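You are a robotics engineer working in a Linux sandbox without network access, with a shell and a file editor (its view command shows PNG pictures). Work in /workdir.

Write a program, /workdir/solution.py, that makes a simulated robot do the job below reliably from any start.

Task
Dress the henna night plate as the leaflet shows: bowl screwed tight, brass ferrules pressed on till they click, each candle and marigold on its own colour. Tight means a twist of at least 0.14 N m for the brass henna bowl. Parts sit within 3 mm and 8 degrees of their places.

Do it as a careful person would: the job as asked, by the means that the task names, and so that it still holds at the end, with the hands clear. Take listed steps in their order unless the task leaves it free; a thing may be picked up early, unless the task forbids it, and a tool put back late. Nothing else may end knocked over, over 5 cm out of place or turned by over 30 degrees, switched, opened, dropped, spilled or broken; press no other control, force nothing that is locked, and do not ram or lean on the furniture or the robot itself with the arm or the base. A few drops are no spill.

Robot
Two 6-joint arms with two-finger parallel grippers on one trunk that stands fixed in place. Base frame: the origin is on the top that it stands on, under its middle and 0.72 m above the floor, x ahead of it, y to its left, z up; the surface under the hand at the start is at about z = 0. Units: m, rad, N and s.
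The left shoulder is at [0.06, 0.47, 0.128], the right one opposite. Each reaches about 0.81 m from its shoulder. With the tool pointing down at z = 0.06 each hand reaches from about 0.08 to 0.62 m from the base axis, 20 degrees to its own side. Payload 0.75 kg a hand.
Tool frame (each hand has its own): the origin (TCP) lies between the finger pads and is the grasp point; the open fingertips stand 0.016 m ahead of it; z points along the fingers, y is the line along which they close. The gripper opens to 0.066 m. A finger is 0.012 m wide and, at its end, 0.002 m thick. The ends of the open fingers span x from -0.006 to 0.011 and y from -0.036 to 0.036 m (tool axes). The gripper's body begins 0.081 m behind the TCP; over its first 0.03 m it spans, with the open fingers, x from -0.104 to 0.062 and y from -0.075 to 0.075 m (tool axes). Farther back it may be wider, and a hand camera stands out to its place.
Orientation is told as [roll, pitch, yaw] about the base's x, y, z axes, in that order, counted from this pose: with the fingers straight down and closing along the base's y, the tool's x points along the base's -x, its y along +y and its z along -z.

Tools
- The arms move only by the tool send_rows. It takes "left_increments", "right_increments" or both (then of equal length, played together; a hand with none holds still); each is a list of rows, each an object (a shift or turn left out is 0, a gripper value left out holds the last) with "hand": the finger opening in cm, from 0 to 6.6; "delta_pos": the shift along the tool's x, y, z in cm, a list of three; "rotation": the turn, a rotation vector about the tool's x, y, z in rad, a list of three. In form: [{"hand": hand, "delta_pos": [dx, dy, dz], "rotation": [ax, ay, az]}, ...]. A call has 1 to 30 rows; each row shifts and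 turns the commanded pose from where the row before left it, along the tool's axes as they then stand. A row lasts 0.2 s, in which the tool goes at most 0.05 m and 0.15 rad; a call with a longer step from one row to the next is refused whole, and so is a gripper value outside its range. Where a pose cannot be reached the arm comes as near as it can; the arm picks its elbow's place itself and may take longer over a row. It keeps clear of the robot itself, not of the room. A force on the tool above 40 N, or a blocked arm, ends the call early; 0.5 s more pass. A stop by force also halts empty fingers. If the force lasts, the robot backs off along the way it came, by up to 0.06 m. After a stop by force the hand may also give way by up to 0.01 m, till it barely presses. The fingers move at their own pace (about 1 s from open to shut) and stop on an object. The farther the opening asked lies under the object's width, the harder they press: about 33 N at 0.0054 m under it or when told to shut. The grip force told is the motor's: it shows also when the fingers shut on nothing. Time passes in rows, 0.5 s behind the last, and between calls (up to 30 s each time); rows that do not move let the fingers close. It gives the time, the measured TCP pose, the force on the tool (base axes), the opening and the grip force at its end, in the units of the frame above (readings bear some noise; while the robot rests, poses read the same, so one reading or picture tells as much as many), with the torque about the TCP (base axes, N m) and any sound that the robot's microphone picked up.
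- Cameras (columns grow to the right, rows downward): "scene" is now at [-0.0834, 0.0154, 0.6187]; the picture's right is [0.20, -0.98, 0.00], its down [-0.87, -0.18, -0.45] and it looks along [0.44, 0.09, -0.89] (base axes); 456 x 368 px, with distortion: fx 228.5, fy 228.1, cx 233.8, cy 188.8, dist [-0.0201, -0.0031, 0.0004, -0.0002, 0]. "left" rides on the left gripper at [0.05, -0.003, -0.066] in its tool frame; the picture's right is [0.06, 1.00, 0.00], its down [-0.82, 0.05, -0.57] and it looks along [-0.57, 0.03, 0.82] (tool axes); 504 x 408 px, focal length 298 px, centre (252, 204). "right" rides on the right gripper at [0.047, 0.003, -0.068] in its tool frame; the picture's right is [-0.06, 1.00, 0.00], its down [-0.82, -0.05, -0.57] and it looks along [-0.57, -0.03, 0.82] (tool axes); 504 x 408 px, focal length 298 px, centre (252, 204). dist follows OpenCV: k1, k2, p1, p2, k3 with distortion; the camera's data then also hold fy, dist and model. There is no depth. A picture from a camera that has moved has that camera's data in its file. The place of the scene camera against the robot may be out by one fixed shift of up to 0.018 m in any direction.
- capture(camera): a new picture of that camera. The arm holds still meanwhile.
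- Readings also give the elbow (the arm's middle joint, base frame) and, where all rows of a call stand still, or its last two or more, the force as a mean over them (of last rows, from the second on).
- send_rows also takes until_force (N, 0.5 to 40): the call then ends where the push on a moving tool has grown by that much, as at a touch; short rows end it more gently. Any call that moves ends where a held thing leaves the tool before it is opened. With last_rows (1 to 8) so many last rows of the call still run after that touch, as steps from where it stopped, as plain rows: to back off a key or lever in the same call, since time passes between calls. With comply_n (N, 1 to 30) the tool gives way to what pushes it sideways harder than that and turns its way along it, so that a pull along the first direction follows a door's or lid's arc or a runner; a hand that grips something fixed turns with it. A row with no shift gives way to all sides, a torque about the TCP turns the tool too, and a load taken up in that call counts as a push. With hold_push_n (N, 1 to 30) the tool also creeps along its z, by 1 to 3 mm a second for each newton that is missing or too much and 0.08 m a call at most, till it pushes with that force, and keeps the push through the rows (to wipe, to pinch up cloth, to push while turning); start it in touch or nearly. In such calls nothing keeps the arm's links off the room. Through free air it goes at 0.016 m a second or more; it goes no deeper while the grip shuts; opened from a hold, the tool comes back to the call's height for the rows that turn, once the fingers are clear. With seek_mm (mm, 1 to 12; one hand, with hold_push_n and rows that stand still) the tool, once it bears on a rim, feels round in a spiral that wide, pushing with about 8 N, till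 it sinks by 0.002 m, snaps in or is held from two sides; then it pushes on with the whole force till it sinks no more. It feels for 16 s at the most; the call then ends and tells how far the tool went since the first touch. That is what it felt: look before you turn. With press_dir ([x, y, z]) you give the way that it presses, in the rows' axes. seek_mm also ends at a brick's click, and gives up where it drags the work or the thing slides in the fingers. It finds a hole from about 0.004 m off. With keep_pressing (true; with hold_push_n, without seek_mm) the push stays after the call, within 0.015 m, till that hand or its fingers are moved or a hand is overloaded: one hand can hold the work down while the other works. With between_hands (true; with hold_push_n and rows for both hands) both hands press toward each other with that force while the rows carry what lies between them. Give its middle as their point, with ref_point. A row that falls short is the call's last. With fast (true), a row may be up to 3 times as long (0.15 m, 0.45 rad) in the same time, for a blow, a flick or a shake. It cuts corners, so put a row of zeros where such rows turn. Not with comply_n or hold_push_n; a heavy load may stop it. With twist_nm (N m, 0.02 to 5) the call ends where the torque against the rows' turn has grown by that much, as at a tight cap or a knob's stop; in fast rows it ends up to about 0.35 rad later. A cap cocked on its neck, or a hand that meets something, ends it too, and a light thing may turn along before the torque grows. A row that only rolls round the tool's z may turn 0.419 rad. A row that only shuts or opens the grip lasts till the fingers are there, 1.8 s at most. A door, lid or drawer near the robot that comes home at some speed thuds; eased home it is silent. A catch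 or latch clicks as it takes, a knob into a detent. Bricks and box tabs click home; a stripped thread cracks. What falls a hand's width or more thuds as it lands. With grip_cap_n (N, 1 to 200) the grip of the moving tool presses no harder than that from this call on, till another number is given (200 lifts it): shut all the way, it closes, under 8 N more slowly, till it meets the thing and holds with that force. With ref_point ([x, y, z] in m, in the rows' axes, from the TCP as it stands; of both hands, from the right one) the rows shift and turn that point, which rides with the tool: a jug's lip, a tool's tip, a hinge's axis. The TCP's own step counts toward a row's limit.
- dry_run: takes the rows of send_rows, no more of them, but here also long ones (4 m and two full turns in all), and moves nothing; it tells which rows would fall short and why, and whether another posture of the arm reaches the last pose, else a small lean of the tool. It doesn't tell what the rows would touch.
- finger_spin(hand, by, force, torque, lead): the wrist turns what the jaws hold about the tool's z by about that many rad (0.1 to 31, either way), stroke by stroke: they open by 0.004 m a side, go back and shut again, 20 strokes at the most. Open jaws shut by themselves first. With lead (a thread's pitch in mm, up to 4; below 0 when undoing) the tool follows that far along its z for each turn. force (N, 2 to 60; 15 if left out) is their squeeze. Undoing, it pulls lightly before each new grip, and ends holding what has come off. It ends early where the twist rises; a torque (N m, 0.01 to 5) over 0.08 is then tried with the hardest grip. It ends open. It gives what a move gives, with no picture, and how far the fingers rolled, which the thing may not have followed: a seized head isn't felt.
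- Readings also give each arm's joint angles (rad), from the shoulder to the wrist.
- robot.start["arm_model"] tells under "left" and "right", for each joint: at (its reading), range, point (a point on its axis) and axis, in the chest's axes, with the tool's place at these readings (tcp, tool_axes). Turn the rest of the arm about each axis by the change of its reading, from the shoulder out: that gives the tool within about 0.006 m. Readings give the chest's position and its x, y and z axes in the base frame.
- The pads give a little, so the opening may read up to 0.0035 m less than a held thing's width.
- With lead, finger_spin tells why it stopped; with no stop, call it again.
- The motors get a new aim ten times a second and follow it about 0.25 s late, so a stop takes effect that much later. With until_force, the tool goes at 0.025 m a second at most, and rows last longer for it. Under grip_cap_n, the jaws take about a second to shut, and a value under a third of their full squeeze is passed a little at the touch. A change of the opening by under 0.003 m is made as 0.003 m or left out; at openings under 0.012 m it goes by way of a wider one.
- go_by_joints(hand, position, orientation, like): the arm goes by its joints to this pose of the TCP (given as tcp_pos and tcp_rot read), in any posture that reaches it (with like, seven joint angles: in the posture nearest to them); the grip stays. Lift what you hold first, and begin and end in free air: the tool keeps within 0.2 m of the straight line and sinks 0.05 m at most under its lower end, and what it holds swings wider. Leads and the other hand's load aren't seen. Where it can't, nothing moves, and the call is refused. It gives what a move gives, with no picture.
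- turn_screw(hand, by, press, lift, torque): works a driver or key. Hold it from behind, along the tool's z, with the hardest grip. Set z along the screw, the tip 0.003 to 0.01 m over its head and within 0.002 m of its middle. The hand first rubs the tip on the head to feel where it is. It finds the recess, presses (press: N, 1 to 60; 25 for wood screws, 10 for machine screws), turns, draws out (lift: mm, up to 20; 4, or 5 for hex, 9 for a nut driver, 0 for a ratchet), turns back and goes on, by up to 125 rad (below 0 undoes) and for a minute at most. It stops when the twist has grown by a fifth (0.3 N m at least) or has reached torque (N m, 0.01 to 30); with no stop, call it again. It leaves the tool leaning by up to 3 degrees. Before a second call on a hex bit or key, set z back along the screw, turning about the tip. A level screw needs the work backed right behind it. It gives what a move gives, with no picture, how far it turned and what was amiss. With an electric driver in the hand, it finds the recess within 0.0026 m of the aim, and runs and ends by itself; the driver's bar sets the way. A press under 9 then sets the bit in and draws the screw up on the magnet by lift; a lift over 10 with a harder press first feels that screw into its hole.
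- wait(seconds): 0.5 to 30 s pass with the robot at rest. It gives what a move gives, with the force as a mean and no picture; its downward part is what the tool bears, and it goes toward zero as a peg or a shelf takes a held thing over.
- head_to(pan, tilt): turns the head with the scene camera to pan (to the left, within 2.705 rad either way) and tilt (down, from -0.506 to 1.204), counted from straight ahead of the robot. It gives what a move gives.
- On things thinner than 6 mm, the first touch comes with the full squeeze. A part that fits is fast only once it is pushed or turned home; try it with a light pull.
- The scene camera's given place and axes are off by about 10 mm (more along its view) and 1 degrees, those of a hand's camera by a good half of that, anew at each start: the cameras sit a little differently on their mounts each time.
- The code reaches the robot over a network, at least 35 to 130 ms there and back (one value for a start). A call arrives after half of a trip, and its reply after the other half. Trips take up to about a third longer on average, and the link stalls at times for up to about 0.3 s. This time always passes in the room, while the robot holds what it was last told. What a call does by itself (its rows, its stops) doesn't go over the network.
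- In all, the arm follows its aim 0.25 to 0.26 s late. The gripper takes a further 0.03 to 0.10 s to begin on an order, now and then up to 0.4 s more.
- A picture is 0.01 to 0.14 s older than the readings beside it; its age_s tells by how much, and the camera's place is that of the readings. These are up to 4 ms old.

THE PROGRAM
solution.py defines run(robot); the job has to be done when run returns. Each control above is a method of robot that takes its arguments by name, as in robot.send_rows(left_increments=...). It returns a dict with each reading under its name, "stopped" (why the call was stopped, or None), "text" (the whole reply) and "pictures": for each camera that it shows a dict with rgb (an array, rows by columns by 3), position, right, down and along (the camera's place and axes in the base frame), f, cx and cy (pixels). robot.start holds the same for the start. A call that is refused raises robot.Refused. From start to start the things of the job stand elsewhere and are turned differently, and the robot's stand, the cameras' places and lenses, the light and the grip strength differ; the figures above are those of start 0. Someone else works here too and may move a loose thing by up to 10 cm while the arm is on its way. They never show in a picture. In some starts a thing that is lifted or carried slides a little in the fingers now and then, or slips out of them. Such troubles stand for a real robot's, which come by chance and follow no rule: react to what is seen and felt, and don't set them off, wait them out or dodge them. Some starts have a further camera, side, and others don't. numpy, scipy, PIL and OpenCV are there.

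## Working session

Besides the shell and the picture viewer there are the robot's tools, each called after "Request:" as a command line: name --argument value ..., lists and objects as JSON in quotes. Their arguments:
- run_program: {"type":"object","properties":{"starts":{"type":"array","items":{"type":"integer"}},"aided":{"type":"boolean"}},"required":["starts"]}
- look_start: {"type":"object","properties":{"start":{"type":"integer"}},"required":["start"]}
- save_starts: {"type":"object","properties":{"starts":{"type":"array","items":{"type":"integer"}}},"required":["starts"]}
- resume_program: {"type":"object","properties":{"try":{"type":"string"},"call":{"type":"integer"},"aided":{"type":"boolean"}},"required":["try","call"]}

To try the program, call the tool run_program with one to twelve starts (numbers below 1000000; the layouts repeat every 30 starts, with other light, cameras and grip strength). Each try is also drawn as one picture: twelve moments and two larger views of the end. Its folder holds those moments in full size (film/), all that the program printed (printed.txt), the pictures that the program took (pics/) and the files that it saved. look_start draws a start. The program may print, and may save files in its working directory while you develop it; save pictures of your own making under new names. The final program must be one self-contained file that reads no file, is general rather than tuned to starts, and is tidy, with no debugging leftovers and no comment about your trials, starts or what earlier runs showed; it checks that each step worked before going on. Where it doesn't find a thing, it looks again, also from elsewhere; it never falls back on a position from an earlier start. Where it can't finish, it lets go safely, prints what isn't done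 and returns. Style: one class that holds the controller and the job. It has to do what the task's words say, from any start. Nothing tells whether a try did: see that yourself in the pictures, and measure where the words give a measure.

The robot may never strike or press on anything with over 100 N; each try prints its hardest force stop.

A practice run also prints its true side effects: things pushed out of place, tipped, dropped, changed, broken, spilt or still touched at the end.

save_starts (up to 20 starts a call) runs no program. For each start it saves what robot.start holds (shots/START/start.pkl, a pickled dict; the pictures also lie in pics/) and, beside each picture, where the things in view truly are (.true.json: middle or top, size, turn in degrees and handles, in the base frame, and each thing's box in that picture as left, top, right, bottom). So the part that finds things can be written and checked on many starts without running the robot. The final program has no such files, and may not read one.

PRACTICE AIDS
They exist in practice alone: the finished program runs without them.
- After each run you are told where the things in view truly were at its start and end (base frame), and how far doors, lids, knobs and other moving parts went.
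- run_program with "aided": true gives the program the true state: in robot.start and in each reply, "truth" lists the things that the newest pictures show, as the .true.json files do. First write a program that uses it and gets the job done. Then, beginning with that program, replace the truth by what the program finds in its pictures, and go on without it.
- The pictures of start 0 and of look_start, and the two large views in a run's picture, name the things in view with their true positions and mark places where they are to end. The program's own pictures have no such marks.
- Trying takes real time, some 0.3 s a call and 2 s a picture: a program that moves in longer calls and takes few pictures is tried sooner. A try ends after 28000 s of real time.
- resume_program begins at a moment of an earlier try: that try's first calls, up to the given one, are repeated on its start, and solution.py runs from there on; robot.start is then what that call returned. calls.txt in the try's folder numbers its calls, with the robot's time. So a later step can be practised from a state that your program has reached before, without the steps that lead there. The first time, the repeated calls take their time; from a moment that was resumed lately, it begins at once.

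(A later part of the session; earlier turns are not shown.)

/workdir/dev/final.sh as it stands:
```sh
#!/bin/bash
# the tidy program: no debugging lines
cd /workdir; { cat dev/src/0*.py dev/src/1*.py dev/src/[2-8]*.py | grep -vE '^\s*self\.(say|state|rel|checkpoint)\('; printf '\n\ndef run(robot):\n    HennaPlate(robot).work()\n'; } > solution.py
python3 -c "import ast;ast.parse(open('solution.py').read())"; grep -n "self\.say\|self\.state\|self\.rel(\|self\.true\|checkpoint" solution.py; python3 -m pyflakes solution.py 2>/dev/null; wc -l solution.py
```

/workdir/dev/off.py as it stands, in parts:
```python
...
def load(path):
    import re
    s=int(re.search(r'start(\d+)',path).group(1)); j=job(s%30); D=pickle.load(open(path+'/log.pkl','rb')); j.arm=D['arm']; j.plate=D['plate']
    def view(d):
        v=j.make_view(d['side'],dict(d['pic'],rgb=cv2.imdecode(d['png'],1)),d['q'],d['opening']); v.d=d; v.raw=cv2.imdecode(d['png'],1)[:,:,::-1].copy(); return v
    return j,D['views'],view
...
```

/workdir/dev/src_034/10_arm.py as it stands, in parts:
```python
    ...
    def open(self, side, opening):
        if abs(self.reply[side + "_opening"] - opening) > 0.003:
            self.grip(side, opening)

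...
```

```bash
cd /workdir && cat dev/src/80_job.py && cat dev/src/02_geo.py | sed -n 1,90p
```

```text
    # ------------------------------------------------------------------ the job

    def put_away(self, side):
        """Put the held part on a free spot of the table, standing if the grip allows it."""
        part = self.arm[side].held
        spots = self.free_spots(self.room(side, alone=True), self.tool(side)[:3, 3] * [1, 1, 0], 8)
        held_at = np.arccos(np.clip((self.tool(side) @ part.in_hand)[2, 2], -1, 1))
        for tilt, headings in ((0, 1), (np.radians(LYING[part.kind]), 8), (held_at, 8)):
            for pose in (self.resting(part.kind, at, tilt, h * np.pi / 4) for at in spots for h in range(headings)):
                with suppress(NoWay):
                    return self.set_down(side, pose)
        raise NoWay(f"the {part.kind} can't be put down")

    def clear_hand(self, side):
        """Leave the hand empty and off the table."""
        part, opening = self.arm[side].held, self.reply[side + "_opening"]
        if part is not None and self.grip(side, 0.0, SQUEEZE[part.kind]) < 0.004:
            part.pose, part.mouth = self.resting(part.kind, self.tool(side)[:3, 3] * [1, 1, 0]), 0.0
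            self.arm[side].held = None
        elif part is not None:
            with suppress(NoWay):
                self.back_off(side, UP, 0.03)
            self.put_away(side)
        elif self.reply[side + "_grasp_force"] > 2 and opening > 0.004:
            self.open(side, min(opening + 0.016, OPEN))
        if self.tool(side)[2, 3] < 0.1:
            self.back_off(side, -self.tool(side)[:3, 2], 0.045)

    def recover(self):
        """After a mishap, clear both hands."""
        for side in SIDES:
            for _ in range(3):
                with suppress(Trouble):
                    self.clear_hand(side)
                    break

    def loose_on_plate(self):
        return [part for part in self.parts if part.place is None and part.pose is not None
                and np.linalg.norm((self.middle(part.kind, part.pose) - self.plate[:3, 3])[:2]) < PLATE_RADIUS]

    def open_places(self):
        return [place for place in PLACES if not any(part.place is place for part in self.parts)]

    def next_part(self):
        """A part that lies in the way on the plate, or else one of those that the leaflet wants next."""
        due = [part for part in self.parts if part.place is None and part.kind == self.open_places()[0].kind]
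        strays = self.loose_on_plate()
        return min(strays + due, key=lambda part: (
            part.misses // 2, part.pose is None, not any(part is x for x in strays), part is not self.last))

    def advance(self, part):
        """Move a part: to its place, to a better grip, or off the plate."""
        self.locate(part)
        places = [place for place in self.open_places() if (place.kind, place.colour) == (part.kind, part.colour)]
        for place in places:
            if self.sits_in(part.pose, place):
                return self.secure(self.nearer(part.pose[:3, 3]), part, place)
        strays = [self.middle(other.kind, other.pose) for other in self.loose_on_plate() if other is not part]
        places = [place for place in places
                  if all(np.linalg.norm((self.seat(place)[:3, 3] - at)[:2]) > 0.045 for at in strays)]
        grip, place, stop = self.plan(part, places)
        self.pick(part, grip)
        if stop is not None:
            self.set_down(grip.side, stop)
        elif part.kind != self.open_places()[0].kind:
            self.put_away(grip.side)
        else:
            self.fit_in(grip.side, place)

    def dress(self):
        """Fill the places in the leaflet's order, starting a part afresh after a mishap."""
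        for _ in range(80):
            if not self.open_places():
                return
            part = self.last = self.next_part()
            try:
                self.advance(part)
            except Trouble as trouble:
                print("Trying again:", trouble)
                self.say("TROUBLE", trouble)
                part.place, part.misses = part.place if part.clicked else None, part.misses + 1
                self.checkpoint("trouble")
                if part.misses > PATIENCE:
                    raise
                self.recover()
        raise Trouble("the parts don't come to their places")

    def review(self):
        """Look the dressed plate over; marigolds and candles that aren't seen in their places count as loose again."""
        side = self.nearer(self.plate[:3, 3])
        self.park(OTHER[side])
        self.open(side, OPEN)
        doubtful = [part for part in self.parts if part.kind in MOUTH_HEIGHT]
        for q in self.viewpoints(side, self.plate[:3, 3] + 0.03 * UP, 0.27)[:12:3]:
            for view in self.visit(side, [q]) if doubtful else ():
                doubtful = [part for part in doubtful if not self.seated(view, part)]
        for part in doubtful:
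            self.say("doubtful", part.kind, part.colour)
            part.place = None

    def persist(self, step):
        """Do a step of the job, with two more tries after a mishap."""
        for _ in range(2):
            try:
                return step()
            except Trouble as trouble:
                print("Trying again:", trouble)
                self.recover()
        return step()

    def work(self):
        """Do the job, clear the hands, and tell what is left undone."""
        try:
            for step in (self.get_ready, self.survey, self.dress, self.review, self.dress):
                self.persist(step)
        except Trouble as trouble:
            print("Giving up:", trouble)
        self.recover()
        for side in SIDES:
            with suppress(Trouble):
                self.park(side)
        undone = [f"one {place.colour} {place.kind} isn't fitted" for place in self.open_places()]
        undone += ["one ferrule hasn't clicked" for part in self.parts
                   if part.kind == "ferrule" and part.place and not part.clicked]
        print("Not done: " + "; ".join(undone) + "." if undone else "The plate is dressed.")

# The hand as balls (x, y, z, radius) in the tool's frame; a finger's y counts from its pad.
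OPEN = 0.066
FINGER = np.array([[x + s * half, y, z, radius] for s in (-1, 1) for x, half, y, z, radius in (
    (0.004, 0.003, 0.0012, 0.0125, 0.003), (0.003, 0.004, 0.004, 0.003, 0.0045), (0.002, 0.006, 0.007, -0.008, 0.0065),
    (0.001, 0.009, 0.01, -0.023, 0.009), (0.0, 0.014, 0.017, -0.047, 0.014))])
FINGER_CORNERS = np.array([[x, y, z] for xs, ys, z in (
    ((-0.001, 0.0085), (0, 0.002), 0.0155), ((-0.027, 0.027), (0.003, 0.03), -0.045),
    ((-0.02, 0.02), (0.003, 0.03), -0.068)) for x in xs for y in ys])
GRIPPER = np.array([[x, y, -0.087, 0.017] for x in (-0.008, 0.008) for y in (-0.063, -0.032, 0, 0.032, 0.063)]
                   + [[x, y, z, 0.016] for x, z in ((-0.101, -0.112), (-0.075, -0.122)) for y in (-0.011, 0.011)]
                   + [[x, y, z, 0.018] for x in (-0.018, 0.01) for y in (-0.03, 0.03) for z in (-0.106, -0.132)]
                   + [[0.05, 0, -0.084, 0.013], [-0.052, 0, -0.122, 0.02], [-0.015, 0, -0.12, 0.033],
                      [-0.008, 0, -0.16, 0.035]])

# The robot's mast and arm bases, the walls, and the neighbouring work place on the right.
MAST = np.array([[0.02 - 0.25 * z, 0.0, z, 0.028] for z in np.arange(0.09, 0.5, 0.03)])
FIXED_RINGS = [(0.0, 0.0, 0.0, 0.05, 0.07), (0.06, 0.47, 0.0, 0.11, 0.16), (0.06, -0.47, 0.0, 0.11, 0.16)]
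FIXED_BOXES = [(frame([1.25, 0.0, 0.0]), np.array([0.5, 2, 2])), (frame([0.0, 1.16, 0.0]), np.array([2, 0.5, 2])),
               (frame([0.5, -1.09, 0.0]), np.array([0.33, 0.5, 0.13])),
               (frame([0.7, -1.0, 0.0], ry(0.49)), np.array([0.18, 0.5, 0.4]))]
# Until the table has been surveyed, the hands stay out of where things may stand.
UNSURVEYED = {"table": (frame([0.3, 0.0, 0.0]), np.array([0.6, 1.0, 0.085])),
              "leaflet": (frame([0.71, 0.08, 0.0], ry(0.35)), np.array([0.2, 0.36, 0.36]))}

# Grips. An angle is the tool's lean against the part's axis; the costs weigh against one more regrip.
ANGLES = np.arange(-170, 181, 10)
PINCH = {"bowl": (0.001, 0, 0.007), "ferrule": (0.003, 0, 0.007), "marigold": (0.003, 0, 0.006),
         "candle": (0.003, 0, 0.01)}
SPANS = {"bowl": (OPEN,), "ferrule": (0.042, 0.034), "marigold": (0.048, 0.04), "candle": (0.034, 0.026)}
OFF_MIDDLE = {"bowl": (0,), "ferrule": (0, 0.006, -0.006, 0.011, -0.011), "marigold": (0, 0.003),
              "candle": (0, 0.008, -0.015, -0.035)}
FITTING = {"bowl": {0: 0.0},
           "ferrule": {-20: 0.4, -10: 0.2, 0: 0.0, 10: 0.0, 20: 0.1, 30: 0.4},
           "marigold": {-40: 2.5, 0: 0.8, 10: 0.5, 20: 0.2, 30: 0.0, 40: 0.1, 50: 0.3},
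           "candle": {-40: 2.5, -20: 3.0, 0: 0.3, 10: 0.1, 20: 0.0, 30: 0.1, 40: 0.3, 50: 0.7}}
LYING = {"bowl": 74, "ferrule": 90, "marigold": 84, "candle": 90}
WIDTH = {"bowl": 0.051, "ferrule": 0.02, "marigold": 0.024, "candle": 0.012}
SQUEEZE = {"bowl": 200, "ferrule": 200, "marigold": 15, "candle": 20}
# A held part is looked for after each of these slips (swing, slide) and within some play; it has to fit that well.
SLIPS = ([(swing, 0) for swing in (0, -0.1, 0.1, -0.2, 0.2, -0.33, 0.33, -0.45, 0.45)]
         + [(0, slide / 1000) for slide in (-2, 2, -4, 4, -8)])
PLAY = {"bowl": 0.003, "ferrule": 0.003, "marigold": 0.001, "candle": 0.003}
HELD = {"bowl": 0.3, "ferrule": 0.22, "marigold": 0.28, "candle": 0.22}

# The places on the plate in the leaflet's order, and how high a part's foot is as it meets its place and rests in it.
PLACES = [SimpleNamespace(kind=kind, colour=colour, at=at) for kind, colour, at in (
    [("bowl", "brass", np.zeros(3))] + [("ferrule", "brass", at) for at in FLOWERS[1::2]]
    + [("marigold", *flower) for flower in zip(FLOWER_COLOURS[::2], FLOWERS[::2])]
    + [("candle", *flower) for flower in zip(FLOWER_COLOURS[1::2], FLOWERS[1::2])])]
ENTRY = {"bowl": 0.0137, "ferrule": 0.0105, "marigold": 0.017, "candle": 0.034}
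BOTTOM = {"bowl": 0.0042, "ferrule": 0.0013, "marigold": 0.002, "candle": 0.015}
# How widely (mm) a part feels round for its place in each try; the easily swung ones first try without.
SEEKS = {"bowl": (4,) * 4, "ferrule": (4,) * 4, "marigold": (0, 0, 2, 0, 3, 3), "candle": (0, 0, 3, 0, 4, 4)}
BOWL_IN_HAND, FINGERTIPS = frame(0.05 * UP, DOWN), frame([0.0025, 0, 0.016], DOWN)
STROKE, TIGHT, FIRM = 2.7, 0.33, 0.21
PATIENCE = 7
```

```bash
cd /workdir && head -30 dev/t30.py; ls dev/*.py | tr '\n' ' '; dev/final.sh; diff solution.py dev/final_034.py; awk 'length>120' solution.py | wc -l
```

```text
# seated test: positives and negatives from logged views
exec(open('/workdir/dev/off.py').read())
import re,multiprocessing as mp
cv2.setNumThreads(1)
for a in sys.argv[1:]:
    if a.endswith('.py'): exec(open(a).read())
def one(path):
    j,V,view=load(path); j.say=lambda *a:None; out=[]
    cks=sorted(glob.glob(path+'/ck*.pkl')); K=pickle.load(open(cks[0],'rb')); j.leaflet=K['leaflet']; j.blocks=K['blocks']
    ns={int(m) for m in re.findall(r'#(\d+) t\d+ standing (?:marigold|candle)[^\n]*\n#\d+ t\d+ seated',open(path+'/dbg.txt').read())}
    for d in V:
        if d['n'] not in ns: continue
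        v=view(d); j.plate=d['plate']; pl=j.see_plate(v)
        if pl is None: continue
        j.plate=pl
        tp=[t for t in d['truth'] if 'plate' in t['name']]
        if not tp: continue
        off=np.r_[tp[0]['centre'][:2]-pl[:2,3],0]
        for place in PLACES[5:]:
            seat=j.seat(place,BOTTOM[place.kind]); px=j.project(v,j.middle(place.kind,seat))
            if not(10<px[0]<494 and 10<px[1]<398) or not v.free[int(px[1]),int(px[0])]: continue
            there=any((t['name']=='candle' if place.kind=='candle' else 'marigold' in t['name']) and np.linalg.norm((t['centre']-off-seat[:3,3])[:2])<0.007 for t in d['truth'])
            part=SimpleNamespace(kind=place.kind,colour=place.colour,pose=seat,place=place)
            old,middle=seat,j.middle(part.kind,seat)
            pose,q=j.refit(v,part,old,lambda p:np.r_[(j.middle(part.kind,p)-middle)/0.003,(p[:3,2]-old[:3,2])/0.04])
            area,right=j.match(v,part,pose); im=j.draw(v,part.kind,pose); own=np.array([False]+[c==part.colour for c in j.colours_of(part)])[im]&v.free
            out.append((path.split('/')[-1],d['n'],place.kind,place.colour,there,j.sits_in(pose,place),q,int(area),right/(area+1),int(own.sum()),float(j.coloured(v,part.colour)[own].sum()/(own.sum()+1)),np.linalg.norm(v.pose[:3,3]-middle)))
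    return out
with mp.Pool(2) as p: R=sum(p.map(one,sorted(glob.glob('/workdir/runs/030_*')+glob.glob('/workdir/runs/032_*')),1),[])
pickle.dump(R,open('/workdir/dev/R30.pkl','wb'))
dev/base.py dev/c1.py dev/c2.py dev/dbg.py dev/e1.py dev/e10.py dev/e2.py dev/e3.py dev/e4.py dev/e5.py dev/e6.py dev/e7.py dev/e8.py dev/e9.py dev/e_press.py dev/ends.py dev/final_034.py dev/full.py dev/k1.py dev/k2.py dev/kin.py dev/l1.py dev/mock.py dev/mont.py dev/off.py dev/plot.py dev/pm.py dev/pnp.py dev/pv.py dev/sv.py dev/t1.py dev/t10.py dev/t11.py dev/t12.py dev/t13.py dev/t14.py dev/t15.py dev/t16.py dev/t17.py dev/t18.py dev/t19.py dev/t2.py dev/t20.py dev/t21.py dev/t22.py dev/t23.py dev/t24.py dev/t25.py dev/t26.py dev/t27.py dev/t28.py dev/t29.py dev/t3.py dev/t30.py dev/t31.py dev/t32.py dev/t33.py dev/t34.py dev/t35.py dev/t36.py dev/t4.py dev/t5.py dev/t6.py dev/t7.py dev/t8.py dev/t9.py dev/x.py dev/zv.py 1944 solution.py
663,664c663,664
<         if kind in MOUTH_HEIGHT and pose[2, 2] > 0.94:
<             if np.linalg.norm(carry(self.plate, FLOWERS)[:, :2] - foot[:2], axis=1).min() < 1.8 * profile[1, 0]:
---
>         if kind in MOUTH_HEIGHT and pose[2, 2] > 0.97:
>             if np.linalg.norm(carry(self.plate, FLOWERS)[:, :2] - foot[:2], axis=1).min() < 0.005:
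0
```

```bash
cd /workdir && cp dev/R30.pkl dev/R30_old.pkl 2>/dev/null; cat dev/off.py | head -20; time timeout 550 python3 dev/t30.py; python3 - <<'E'
import pickle,numpy as np
for f in ('dev/R30_old.pkl','dev/R30.pkl'):
    R=pickle.load(open(f,'rb'))
    for kind in ('marigold','candle'):
        for there in (True,False):
            X=[r for r in R if r[2]==kind and r[4]==there]
            ok=[r for r in X if r[5] and r[6]*r[10]>0.3]
            print(f,kind,there,len(X),len(ok))
E
```

```text
# offline helper: load the class without a robot
import glob,pickle,time,json,sys
exec(''.join(open(f).read() for f in sorted(glob.glob('/workdir/dev/src/[0-8]*.py'))))
np.set_printoptions(precision=4, suppress=True, linewidth=170)
def job(s):
    return HennaPlate(SimpleNamespace(start=pickle.load(open(f'/workdir/shots/{s}/start.pkl','rb'))))
def load(path):
    import re
    s=int(re.search(r'start(\d+)',path).group(1)); j=job(s%30); D=pickle.load(open(path+'/log.pkl','rb')); j.arm=D['arm']; j.plate=D['plate']
    def view(d):
        v=j.make_view(d['side'],dict(d['pic'],rgb=cv2.imdecode(d['png'],1)),d['q'],d['opening']); v.d=d; v.raw=cv2.imdecode(d['png'],1)[:,:,::-1].copy(); return v
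    return j,D['views'],view
def sheet(ims,cols,out='/workdir/dev/a.png',scale=1):
    ims=[cv2.resize(i,None,fx=scale,fy=scale,interpolation=cv2.INTER_AREA if scale<1 else cv2.INTER_CUBIC) for i in ims]
    while len(ims)%cols: ims.append(ims[0]*0)
    cv2.imwrite(out,np.vstack([np.hstack(ims[i:i+cols]) for i in range(0,len(ims),cols)]))
def ortho(j,v,origin,a,b,ra,rb,cell,grid=0.01,gamma=0.6):
    """picture resampled on the plane origin+u*a+w*b ; u to the right, w up"""
    us=np.arange(ra[0],ra[1],cell); ws=np.arange(rb[1],rb[0],-cell)
    P=origin+us[None,:,None]*a+ws[:,None,None]*b
dev/R30_old.pkl marigold True 267 238
dev/R30_old.pkl marigold False 45 0
dev/R30_old.pkl candle True 140 127
dev/R30_old.pkl candle False 136 0
dev/R30.pkl marigold True 267 238
dev/R30.pkl marigold False 45 0
dev/R30.pkl candle True 140 126
dev/R30.pkl candle False 136 0
real	0m19.482s
user	0m34.638s
sys	0m1.519s
```

Request:
run_program --starts '[60,61,62,63,64,65,66,67,68,69]' --aided false

```text
start 60: the program ran to its end; ended at 1573 s after 1058 calls; force stops 0; side effects: none; picture: runs/037_start60/film.png
truly, at the start (base frame, m): henna night plate middle [0.331, 0.043, 0.011], turned -94.0 degrees; candle middle [0.385, -0.195, 0.039], turned 180.0 degrees; plastic marigold middle [0.036, 0.092, 0.018], turned -154.0 degrees; candle middle [0.445, -0.195, 0.039], turned 180.0 degrees; plastic marigold middle [0.361, 0.214, 0.018], turned 175.0 degrees; candle middle [0.385, -0.255, 0.039], turned 180.0 degrees; plastic marigold middle [0.185, 0.327, 0.018], turned 64.0 degrees; candle middle [0.445, -0.255, 0.039], turned 180.0 degrees; plastic marigold middle [0.281, 0.379, 0.018], turned 12.0 degrees; brass henna bowl middle [0.435, 0.299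, 0.025], turned 15.0 degrees; candle ferrule middle [0.139, -0.102, 0.013], turned -135.0 degrees; candle ferrule middle [0.576, -0.224, 0.013], turned 172.0 degrees; candle ferrule middle [0.314, -0.164, 0.013], turned -8.0 degrees; candle ferrule middle [0.045, -0.084, 0.013], turned 168.0 degrees; leaflet middle [0.613, 0.029, 0.133], turned -91.0 degrees; lac bangle middle [0.32, -0.445, 0.006], turned -90.0 degrees
truly, at the end (base frame, m): henna night plate middle [0.33, 0.042, 0.011], turned -95.0 degrees; candle middle [0.275, 0.108, 0.058], turned 153.0 degrees; plastic marigold middle [0.338, 0.13, 0.024], turned -109.0 degrees; candle middle [0.265, -0.013, 0.058], turned -149.0 degrees; plastic marigold middle [0.418, 0.034, 0.024], turned 45.0 degrees; candle middle [0.386, -0.023, 0.058], turned -160.0 degrees; plastic marigold middle [0.323, -0.046, 0.024], turned -118.0 degrees; candle middle [0.396, 0.098, 0.058], turned -101.0 degrees; plastic marigold middle [0.243, 0.049, 0.024], turned 62.0 degrees; brass henna bowl middle [0.33, 0.042, 0.029], turned -20.0 degrees; candle ferrule middle [0.275, 0.108, 0.021], turned -178.0 degrees; candle ferrule middle [0.396, 0.098, 0.021], turned 87.0 degrees; candle ferrule middle [0.386, -0.024, 0.021], turned -115.0 degrees; candle ferrule middle [0.265, -0.013, 0.021], turned -111.0 degrees; lac bangle middle [0.32, -0.445, 0.006], turned -90.0 degrees; lac bangle middle [0.225, -0.445, 0.006], turned -90.0 degrees
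The plate is dressed.

start 61: the program ran to its end; ended at 1355 s after 920 calls; force stops 0; side effects: none; picture: runs/037_start61/film.png
truly, at the start (base frame, m): henna night plate middle [0.33, 0.058, 0.011], turned -76.0 degrees; candle middle [0.385, -0.195, 0.039], turned 180.0 degrees; plastic marigold middle [0.024, 0.109, 0.018], turned -53.0 degrees; candle middle [0.445, -0.195, 0.039], turned 180.0 degrees; plastic marigold middle [0.104, 0.299, 0.018], turned 69.0 degrees; candle middle [0.385, -0.255, 0.039], turned 180.0 degrees; plastic marigold middle [0.118, 0.207, 0.018], turned -28.0 degrees; candle middle [0.445, -0.255, 0.039], turned 180.0 degrees; plastic marigold middle [0.486, 0.334, 0.018], turned 156.0 degrees; brass henna bowl middle [0.321, 0.372, 0.025], turned -98.0 degrees; candle ferrule middle [0.243, -0.21, 0.013], turned -83.0 degrees; candle ferrule middle [0.208, -0.281, 0.013], turned -150.0 degrees; candle ferrule middle [0.143, -0.074, 0.013], turned 41.0 degrees; candle ferrule middle [0.048, -0.101, 0.013], turned 27.0 degrees; leaflet middle [0.606, 0.051, 0.133], turned -91.0 degrees; lac bangle middle [0.32, -0.445, 0.006], turned -90.0 degrees
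truly, at the end (base frame, m): henna night plate middle [0.333, 0.06, 0.011], turned -76.0 degrees; candle middle [0.407, 0.016, 0.058], turned 179.0 degrees; plastic marigold middle [0.355, -0.025, 0.024], turned -110.0 degrees; candle middle [0.289, -0.014, 0.058], turned -146.0 degrees; plastic marigold middle [0.419, 0.081, 0.024], turned 121.0 degrees; candle middle [0.259, 0.104, 0.058], turned -126.0 degrees; plastic marigold middle [0.312, 0.145, 0.024], turned 6.0 degrees; candle middle [0.377, 0.134, 0.058], turned -112.0 degrees; plastic marigold middle [0.248, 0.038, 0.024], turned -136.0 degrees; brass henna bowl middle [0.333, 0.06, 0.029], turned -121.0 degrees; candle ferrule middle [0.377, 0.134, 0.021], turned -116.0 degrees; candle ferrule middle [0.259, 0.104, 0.021], turned 64.0 degrees; candle ferrule middle [0.289, -0.014, 0.021], turned -38.0 degrees; candle ferrule middle [0.407, 0.016, 0.021], turned -47.0 degrees; lac bangle middle [0.32, -0.445, 0.006], turned -90.0 degrees; lac bangle middle [0.225, -0.445, 0.006], turned -90.0 degrees
The plate is dressed.

start 62: the program ran to its end; ended at 1354 s after 979 calls; force stops 0; side effects: none; picture: runs/037_start62/film.png
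truly, at the start (base frame, m): henna night plate middle [0.221, 0.092, 0.011], turned -1.0 degrees; candle middle [0.385, -0.095, 0.039], turned 180.0 degrees; plastic marigold middle [0.249, 0.06, 0.022], turned -100.0 degrees; candle middle [0.445, -0.095, 0.039], turned 180.0 degrees; plastic marigold middle [0.397, 0.233, 0.018], turned 35.0 degrees; candle middle [0.385, -0.155, 0.039], turned 180.0 degrees; plastic marigold middle [0.395, 0.091, 0.018], turned -30.0 degrees; candle middle [0.445, -0.155, 0.039], turned 180.0 degrees; plastic marigold middle [0.124, 0.271, 0.018], turned 121.0 degrees; brass henna bowl middle [0.352, 0.431, 0.025], turned 41.0 degrees; candle ferrule middle [0.221, -0.253, 0.013], turned 91.0 degrees; candle ferrule middle [0.312, -0.26, 0.013], turned 17.0 degrees; candle ferrule middle [0.4, -0.221, 0.013], turned 96.0 degrees; candle ferrule middle [0.122, -0.17, 0.013], turned -58.0 degrees; leaflet middle [0.589, 0.205, 0.133], turned -89.0 degrees; lac bangle middle [0.32, -0.345, 0.006], turned -90.0 degrees
truly, at the end (base frame, m): henna night plate middle [0.218, 0.096, 0.011], turned -1.0 degrees; candle middle [0.156, 0.036, 0.058], turned -149.0 degrees; plastic marigold middle [0.307, 0.095, 0.024], turned -113.0 degrees; candle middle [0.278, 0.034, 0.058], turned -151.0 degrees; plastic marigold middle [0.219, 0.184, 0.024], turned -75.0 degrees; candle middle [0.28, 0.156, 0.058], turned 149.0 degrees; plastic marigold middle [0.13, 0.097, 0.024], turned -16.0 degrees; candle middle [0.158, 0.157, 0.058], turned -130.0 degrees; plastic marigold middle [0.218, 0.008, 0.024], turned 160.0 degrees; brass henna bowl middle [0.218, 0.096, 0.029], turned -49.0 degrees; candle ferrule middle [0.28, 0.156, 0.021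], turned 93.0 degrees; candle ferrule middle [0.278, 0.034, 0.021], turned -97.0 degrees; candle ferrule middle [0.158, 0.157, 0.021], turned 174.0 degrees; candle ferrule middle [0.157, 0.036, 0.021], turned -180.0 degrees; kara bangle middle [0.32, -0.44, 0.008], turned -90.0 degrees; lac bangle middle [0.225, -0.44, 0.006], turned -90.0 degrees
The plate is dressed.

start 63: the program ran to its end; ended at 5421 s after 3567 calls; force stops 1, the hardest at 47 N; side effects: none; picture: runs/037_start63/film.png
truly, at the start (base frame, m): henna night plate middle [0.245, 0.022, 0.011], turned 173.0 degrees; candle middle [0.385, -0.195, 0.039], turned 180.0 degrees; plastic marigold middle [0.247, 0.361, 0.018], turned -114.0 degrees; candle middle [0.445, -0.195, 0.039], turned 180.0 degrees; plastic marigold middle [0.361, 0.18, 0.018], turned -103.0 degrees; candle middle [0.385, -0.255, 0.039], turned 180.0 degrees; plastic marigold middle [0.174, 0.292, 0.018], turned 131.0 degrees; candle middle [0.445, -0.255, 0.039], turned 180.0 degrees; plastic marigold middle [0.129, 0.213, 0.018], turned -90.0 degrees; brass henna bowl middle [0.379, 0.374, 0.025], turned -44.0 degrees; candle ferrule middle [0.475, -0.356, 0.013], turned 28.0 degrees; candle ferrule middle [0.275, -0.29, 0.013], turned 105.0 degrees; candle ferrule middle [0.436, -0.105, 0.013], turned 56.0 degrees; candle ferrule middle [0.39, -0.362, 0.013], turned 92.0 degrees; leaflet middle [0.609, 0.054, 0.133], turned -94.0 degrees; lac bangle middle [0.32, -0.445, 0.006], turned -90.0 degrees
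truly, at the end (base frame, m): henna night plate middle [0.235, 0.03, 0.011], turned 173.0 degrees; candle middle [0.385, -0.195, 0.039], turned 180.0 degrees; plastic marigold middle [0.247, 0.361, 0.018], turned -114.0 degrees; candle middle [0.445, -0.195, 0.039], turned 180.0 degrees; plastic marigold middle [0.361, 0.18, 0.018], turned -103.0 degrees; candle middle [0.385, -0.255, 0.039], turned 180.0 degrees; plastic marigold middle [0.174, 0.292, 0.018], turned 131.0 degrees; candle middle [0.445, -0.255, 0.039], turned 180.0 degrees; plastic marigold middle [0.129, 0.213, 0.018], turned -90.0 degrees; brass henna bowl middle [0.235, 0.03, 0.029], turned -96.0 degrees; candle ferrule middle [0.182, 0.098, 0.021], turned -31.0 degrees; candle ferrule middle [0.183, 0.098, 0.055], turned -37.0 degrees; candle ferrule middle [0.302, 0.083, 0.021], turned -68.0 degrees; candle ferrule middle [0.167, -0.023, 0.021], turned 113.0 degrees; lac bangle middle [0.32, -0.445, 0.006], turned -90.0 degrees; lac bangle middle [0.225, -0.445, 0.006], turned -90.0 degrees
Trying again: the brass ferrule is nowhere to be seen
Trying again: stopped (left hand): the force on the tool passed its limit at 47 N (the readings are from after the stop); the commanded pose is now the measured one
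Trying again: the brass ferrule is nowhere to be seen
Trying again: the brass ferrule is nowhere to be seen
Trying again: the brass ferrule is nowhere to be seen
Trying again: the brass ferrule is nowhere to be seen
Trying again: the brass ferrule is nowhere to be seen
Trying again: the brass ferrule is nowhere to be seen
Trying again: the brass ferrule is nowhere to be seen
Trying again: the brass ferrule is nowhere to be seen
Trying again: the brass ferrule is nowhere to be seen
Trying again: the brass ferrule is nowhere to be seen
Trying again: the brass ferrule is nowhere to be seen
Giving up: the brass ferrule is nowhere to be seen
Not done: one brass ferrule isn't fitted; one orange marigold isn't fitted; one pink marigold isn't fitted; one orange marigold isn't fitted; one pink marigold isn't fitted; one red candle isn't fitted; one green candle isn't fitted; one red candle isn't fitted; one green candle isn't fitted.

start 64: the program ran to its end; ended at 1394 s after 897 calls; force stops 0; side effects: none; picture: runs/037_start64/film.png
truly, at the start (base frame, m): henna night plate middle [0.277, 0.028, 0.011], turned -88.0 degrees; candle middle [0.385, -0.195, 0.039], turned 180.0 degrees; plastic marigold middle [0.246, 0.435, 0.018], turned 29.0 degrees; candle middle [0.445, -0.195, 0.039], turned 180.0 degrees; plastic marigold middle [0.348, 0.353, 0.018], turned -8.0 degrees; candle middle [0.385, -0.255, 0.039], turned 180.0 degrees; plastic marigold middle [0.085, 0.099, 0.018], turned 86.0 degrees; plastic marigold middle [0.438, 0.38, 0.018], turned 74.0 degrees; brass henna bowl middle [0.05, 0.242, 0.025], turned 33.0 degrees; candle ferrule middle [0.141, -0.259, 0.013], turned -130.0 degrees; candle ferrule middle [0.316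, -0.154, 0.013], turned 108.0 degrees; candle ferrule middle [0.37, 0.2, 0.013], turned -29.0 degrees; candle ferrule middle [0.263, -0.217, 0.013], turned -75.0 degrees; leaflet middle [0.614, -0.014, 0.133], turned -89.0 degrees
truly, at the end (base frame, m): henna night plate middle [0.276, 0.031, 0.011], turned -89.0 degrees; candle middle [0.339, -0.029, 0.058], turned -169.0 degrees; plastic marigold middle [0.275, 0.119, 0.024], turned 50.0 degrees; candle middle [0.217, -0.032, 0.058], turned -144.0 degrees; plastic marigold middle [0.365, 0.033, 0.024], turned -67.0 degrees; candle middle [0.214, 0.09, 0.058], turned -149.0 degrees; plastic marigold middle [0.278, -0.057, 0.024], turned 62.0 degrees; candle middle [0.336, 0.093, 0.058], turned -99.0 degrees; plastic marigold middle [0.189, 0.029, 0.024], turned 131.0 degrees; brass henna bowl middle [0.276, 0.031, 0.029], turned 60.0 degrees; candle ferrule middle [0.214, 0.09, 0.021], turned -31.0 degrees; candle ferrule middle [0.217, -0.031, 0.021], turned -65.0 degrees; candle ferrule middle [0.336, 0.093, 0.021], turned 67.0 degrees; candle ferrule middle [0.339, -0.029, 0.021], turned -26.0 degrees; lac bangle middle [0.32, -0.445, 0.006], turned -90.0 degrees; lac bangle middle [0.225, -0.445, 0.006], turned -90.0 degrees
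The plate is dressed.

start 65: the program ran to its end; ended at 1358 s after 957 calls; force stops 0; side effects: none; picture: runs/037_start65/film.png
truly, at the start (base frame, m): henna night plate middle [0.302, 0.116, 0.011], turned -90.0 degrees; candle middle [0.385, -0.095, 0.039], turned 180.0 degrees; plastic marigold middle [0.378, 0.465, 0.018], turned 170.0 degrees; candle middle [0.445, -0.095, 0.039], turned 180.0 degrees; plastic marigold middle [0.102, 0.209, 0.018], turned -26.0 degrees; candle middle [0.385, -0.155, 0.039], turned 180.0 degrees; plastic marigold middle [0.468, 0.356, 0.018], turned -39.0 degrees; candle middle [0.445, -0.155, 0.039], turned 180.0 degrees; plastic marigold middle [0.403, 0.305, 0.018], turned 67.0 degrees; brass henna bowl middle [0.293, 0.523, 0.025], turned -99.0 degrees; candle ferrule middle [0.197, -0.206, 0.013], turned 84.0 degrees; candle ferrule middle [0.472, -0.003, 0.013], turned -52.0 degrees; candle ferrule middle [0.12, -0.198, 0.013], turned -168.0 degrees; candle ferrule middle [0.339, -0.13, 0.013], turned 34.0 degrees; leaflet middle [0.619, 0.143, 0.133], turned -90.0 degrees; lac bangle middle [0.32, -0.345, 0.006], turned -90.0 degrees
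truly, at the end (base frame, m): henna night plate middle [0.302, 0.124, 0.011], turned -90.0 degrees; candle middle [0.241, 0.185, 0.058], turned -156.0 degrees; plastic marigold middle [0.302, 0.212, 0.024], turned 130.0 degrees; candle middle [0.241, 0.063, 0.058], turned -143.0 degrees; plastic marigold middle [0.39, 0.124, 0.024], turned -80.0 degrees; candle middle [0.363, 0.063, 0.058], turned -175.0 degrees; plastic marigold middle [0.302, 0.036, 0.024], turned 78.0 degrees; candle middle [0.363, 0.185, 0.058], turned -130.0 degrees; plastic marigold middle [0.214, 0.124, 0.024], turned 47.0 degrees; brass henna bowl middle [0.302, 0.124, 0.029], turned -170.0 degrees; candle ferrule middle [0.363, 0.185, 0.021], turned -47.0 degrees; candle ferrule middle [0.241, 0.063, 0.021], turned 145.0 degrees; candle ferrule middle [0.363, 0.063, 0.021], turned -9.0 degrees; candle ferrule middle [0.241, 0.185, 0.021], turned 163.0 degrees; kara bangle middle [0.32, -0.44, 0.008], turned -90.0 degrees; lac bangle middle [0.225, -0.44, 0.006], turned -90.0 degrees
Trying again: the bowl isn't where it was
The plate is dressed.

start 66: the program ran to its end; ended at 1369 s after 961 calls; force stops 0; side effects: none; picture: runs/037_start66/film.png
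truly, at the start (base frame, m): henna night plate middle [0.324, 0.023, 0.011], turned -85.0 degrees; candle middle [0.385, -0.195, 0.039], turned 180.0 degrees; plastic marigold middle [0.402, 0.331, 0.018], turned -147.0 degrees; candle middle [0.445, -0.195, 0.039], turned 180.0 degrees; plastic marigold middle [0.086, 0.21, 0.018], turned -6.0 degrees; candle middle [0.385, -0.255, 0.039], turned 180.0 degrees; plastic marigold middle [0.189, 0.254, 0.016], turned -139.0 degrees; candle middle [0.445, -0.255, 0.039], turned 180.0 degrees; plastic marigold middle [0.32, 0.388, 0.018], turned -81.0 degrees; brass henna bowl middle [0.42, 0.215, 0.025], turned 57.0 degrees; candle ferrule middle [0.109, 0.134, 0.013], turned -103.0 degrees; candle ferrule middle [0.287, -0.26, 0.013], turned 158.0 degrees; candle ferrule middle [0.129, -0.046, 0.013], turned -122.0 degrees; candle ferrule middle [0.333, -0.327, 0.013], turned 94.0 degrees; leaflet middle [0.622, 0.002, 0.133], turned -87.0 degrees; lac bangle middle [0.32, -0.445, 0.006], turned -90.0 degrees
truly, at the end (base frame, m): henna night plate middle [0.32, 0.022, 0.011], turned -84.0 degrees; candle middle [0.253, 0.076, 0.058], turned -165.0 degrees; plastic marigold middle [0.311, 0.109, 0.024], turned -171.0 degrees; candle middle [0.374, 0.089, 0.058], turned -108.0 degrees; plastic marigold middle [0.232, 0.013, 0.024], turned 131.0 degrees; candle middle [0.387, -0.032, 0.058], turned -159.0 degrees; plastic marigold middle [0.33, -0.066, 0.024], turned 1.0 degrees; candle middle [0.266, -0.045, 0.058], turned -144.0 degrees; plastic marigold middle [0.408, 0.031, 0.024], turned -134.0 degrees; brass henna bowl middle [0.32, 0.022, 0.029], turned 21.0 degrees; candle ferrule middle [0.387,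 -0.032, 0.021], turned 9.0 degrees; candle ferrule middle [0.374, 0.089, 0.021], turned -50.0 degrees; candle ferrule middle [0.253, 0.076, 0.021], turned -144.0 degrees; candle ferrule middle [0.266, -0.045, 0.021], turned -82.0 degrees; lac bangle middle [0.32, -0.445, 0.006], turned -90.0 degrees; lac bangle middle [0.225, -0.445, 0.006], turned -90.0 degrees
The plate is dressed.

start 67: the program ran to its end; ended at 1210 s after 850 calls; force stops 0; side effects: none; picture: runs/037_start67/film.png
truly, at the start (base frame, m): henna night plate middle [0.229, -0.008, 0.011], turned -93.0 degrees; candle middle [0.385, -0.195, 0.039], turned 180.0 degrees; plastic marigold middle [0.442, 0.39, 0.018], turned -15.0 degrees; candle middle [0.445, -0.195, 0.039], turned 180.0 degrees; plastic marigold middle [0.438, -0.014, 0.018], turned -112.0 degrees; candle middle [0.385, -0.255, 0.039], turned 180.0 degrees; plastic marigold middle [0.37, 0.339, 0.018], turned 3.0 degrees; candle middle [0.445, -0.255, 0.039], turned 180.0 degrees; plastic marigold middle [0.212, 0.187, 0.018], turned 83.0 degrees; brass henna bowl middle [0.121, 0.314, 0.025], turned -179.0 degrees; candle ferrule middle [0.44, -0.304, 0.013], turned 44.0 degrees; candle ferrule middle [0.167, -0.271, 0.013], turned -174.0 degrees; candle ferrule middle [0.442, -0.11, 0.013], turned 123.0 degrees; candle ferrule middle [0.295, -0.23, 0.013], turned -34.0 degrees; leaflet middle [0.613, 0.036, 0.133], turned -86.0 degrees; lac bangle middle [0.32, -0.445, 0.006], turned -90.0 degrees
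truly, at the end (base frame, m): henna night plate middle [0.227, -0.008, 0.011], turned -93.0 degrees; candle middle [0.169, 0.056, 0.058], turned -177.0 degrees; plastic marigold middle [0.231, 0.08, 0.024], turned -153.0 degrees; candle middle [0.291, 0.05, 0.058], turned -78.0 degrees; plastic marigold middle [0.139, -0.004, 0.024], turned -100.0 degrees; candle middle [0.285, -0.071, 0.058], turned -153.0 degrees; plastic marigold middle [0.224, -0.096, 0.024], turned -56.0 degrees; candle middle [0.164, -0.066, 0.058], turned -133.0 degrees; plastic marigold middle [0.315, -0.012, 0.024], turned 174.0 degrees; brass henna bowl middle [0.227, -0.008, 0.029], turned 178.0 degrees; candle ferrule middle [0.291, 0.05, 0.021], turned 129.0 degrees; candle ferrule middle [0.169, 0.056, 0.021], turned -90.0 degrees; candle ferrule middle [0.285, -0.071, 0.021], turned 101.0 degrees; candle ferrule middle [0.164, -0.066, 0.021], turned -25.0 degrees; lac bangle middle [0.32, -0.445, 0.006], turned -90.0 degrees; lac bangle middle [0.225, -0.445, 0.006], turned -90.0 degrees
The plate is dressed.

start 68: the program ran to its end; ended at 1417 s after 914 calls; force stops 0; side effects: none; picture: runs/037_start68/film.png
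truly, at the start (base frame, m): henna night plate middle [0.231, -0.006, 0.011], turned -20.0 degrees; candle middle [0.385, -0.195, 0.039], turned -180.0 degrees; plastic marigold middle [0.421, 0.425, 0.018], turned 89.0 degrees; candle middle [0.445, -0.195, 0.039], turned -180.0 degrees; plastic marigold middle [0.437, 0.369, 0.018], turned -145.0 degrees; candle middle [0.385, -0.255, 0.039], turned -180.0 degrees; plastic marigold middle [0.393, 0.214, 0.018], turned -126.0 degrees; candle middle [0.445, -0.255, 0.039], turned -180.0 degrees; plastic marigold middle [0.103, 0.202, 0.018], turned -121.0 degrees; brass henna bowl middle [0.196, 0.423, 0.025], turned 114.0 degrees; candle ferrule middle [0.26, -0.289, 0.013], turned -152.0 degrees; candle ferrule middle [0.116, -0.237, 0.013], turned 134.0 degrees; candle ferrule middle [0.423, 0.092, 0.013], turned -90.0 degrees; candle ferrule middle [0.557, -0.316, 0.013], turned -75.0 degrees; lac bangle middle [0.32, -0.445, 0.006], turned -90.0 degrees; kara bangle middle [0.32, -0.54, 0.008], turned -90.0 degrees
truly, at the end (base frame, m): henna night plate middle [0.231, -0.01, 0.011], turned -19.0 degrees; candle middle [0.154, -0.048, 0.058], turned -146.0 degrees; plastic marigold middle [0.315, -0.038, 0.024], turned 22.0 degrees; candle middle [0.269, -0.087, 0.058], turned -153.0 degrees; plastic marigold middle [0.26, 0.073, 0.024], turned 168.0 degrees; candle middle [0.308, 0.028, 0.058], turned -99.0 degrees; plastic marigold middle [0.148, 0.018, 0.024], turned -60.0 degrees; candle middle [0.193, 0.067, 0.058], turned -163.0 degrees; plastic marigold middle [0.203, -0.093, 0.024], turned -111.0 degrees; brass henna bowl middle [0.231, -0.01, 0.029], turned 60.0 degrees; candle ferrule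 middle [0.308, 0.028, 0.021], turned -167.0 degrees; candle ferrule middle [0.193, 0.067, 0.021], turned -109.0 degrees; candle ferrule middle [0.269, -0.087, 0.021], turned 49.0 degrees; candle ferrule middle [0.154, -0.048, 0.021], turned 154.0 degrees; lac bangle middle [0.32, -0.445, 0.006], turned -90.0 degrees; lac bangle middle [0.225, -0.445, 0.006], turned -90.0 degrees
The plate is dressed.

start 69: the program ran to its end; ended at 1402 s after 970 calls; force stops 0; side effects: none; picture: runs/037_start69/film.png
truly, at the start (base frame, m): henna night plate middle [0.305, 0.025, 0.011], turned -90.0 degrees; candle middle [0.385, -0.195, 0.039], turned -180.0 degrees; plastic marigold middle [0.458, 0.372, 0.018], turned -93.0 degrees; candle middle [0.445, -0.195, 0.039], turned -180.0 degrees; plastic marigold middle [0.269, 0.38, 0.018], turned 26.0 degrees; candle middle [0.385, -0.255, 0.039], turned -180.0 degrees; plastic marigold middle [0.098, 0.139, 0.018], turned -62.0 degrees; candle middle [0.445, -0.255, 0.039], turned -180.0 degrees; plastic marigold middle [0.296, 0.185, 0.018], turned 126.0 degrees; brass henna bowl middle [0.389, 0.247, 0.025], turned -83.0 degrees; candle ferrule middle [0.302, -0.157, 0.013], turned -75.0 degrees; candle ferrule middle [0.353, -0.36, 0.013], turned 94.0 degrees; candle ferrule middle [0.143, -0.126, 0.013], turned -73.0 degrees; candle ferrule middle [0.157, -0.292, 0.013], turned 13.0 degrees; leaflet middle [0.612, 0.049, 0.133], turned -92.0 degrees; lac bangle middle [0.32, -0.445, 0.006], turned -90.0 degrees
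truly, at the end (base frame, m): henna night plate middle [0.303, 0.026, 0.011], turned -90.0 degrees; candle middle [0.242, 0.086, 0.058], turned -159.0 degrees; plastic marigold middle [0.303, 0.114, 0.024], turned -137.0 degrees; candle middle [0.364, 0.087, 0.058], turned -110.0 degrees; plastic marigold middle [0.391, 0.026, 0.024], turned -8.0 degrees; candle middle [0.364, -0.035, 0.058], turned -160.0 degrees; plastic marigold middle [0.303, -0.062, 0.024], turned -58.0 degrees; candle middle [0.243, -0.035, 0.058], turned -144.0 degrees; plastic marigold middle [0.215, 0.025, 0.024], turned -143.0 degrees; brass henna bowl middle [0.303, 0.026, 0.029], turned -111.0 degrees; candle ferrule middle [0.242, 0.087, 0.021], turned 18.0 degrees; candle ferrule middle [0.364, -0.035, 0.021], turned 162.0 degrees; candle ferrule middle [0.242, -0.035, 0.021], turned 97.0 degrees; candle ferrule middle [0.364, 0.087, 0.021], turned -23.0 degrees; lac bangle middle [0.32, -0.445, 0.006], turned -90.0 degrees; lac bangle middle [0.225, -0.445, 0.006], turned -90.0 degrees
The plate is dressed.
```

```bash
cd /workdir && ls runs/037_start63 runs/037_start63/pics | head -30; ls runs/037_start63/pics | wc -l; grep -n -i "click\|stopped\|left the\|leaves\|thud" runs/037_start63/calls.txt | head -40; head -5 runs/037_start63/calls.txt | cut -c1-300; cat dev/pv.py
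```

```text
runs/037_start63:
calls.txt
film
film.png
pics
printed.txt
solution.py

runs/037_start63/pics:
000_left.json
000_left.png
000_right.json
000_right.png
000_scene.json
000_scene.png
006_left.json
006_left.png
010_left.json
010_left.png
013_left.json
013_left.png
017_left.json
017_left.png
020_left.json
020_left.png
024_left.json
024_left.png
027_left.json
027_left.png
031_left.json
2070
1 1.3 s go_by_joints
2 3.1 s go_by_joints
3 3.9 s go_by_joints
4 6.7 s send_rows
5 6.8 s capture
# pv.py run scale a-b : plain pictures of a try by number
import sys,glob,os
from PIL import Image, ImageDraw
run=sys.argv[1]; sc=float(sys.argv[2]); a=sys.argv[3:]
num=lambda p:int(os.path.basename(p).split('_')[0])
ps=sorted(glob.glob(f'runs/{run}/pics/*.png'),key=num)
if len(a)==1 and '-' in a[0]:
    lo,hi=map(int,a[0].split('-')); ps=[p for p in ps if lo<=num(p)<=hi]
else: ps=[p for p in ps if str(num(p)) in a]
W,H=int(504*sc),int(408*sc); cols=min(len(ps),1600//W)
sh=Image.new('RGB',(W*cols,H*((len(ps)+cols-1)//cols)))
for i,p in enumerate(ps):
    im=Image.open(p).convert('RGB').rotate(180).resize((W,H),Image.LANCZOS); ImageDraw.Draw(im).text((3,H-12),os.path.basename(p)[:-4],fill=(0,0,255)); sh.paste(im,(W*(i%cols),H*(i//cols)))
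sh.save('dev/a.png'); print(len(ps))
```

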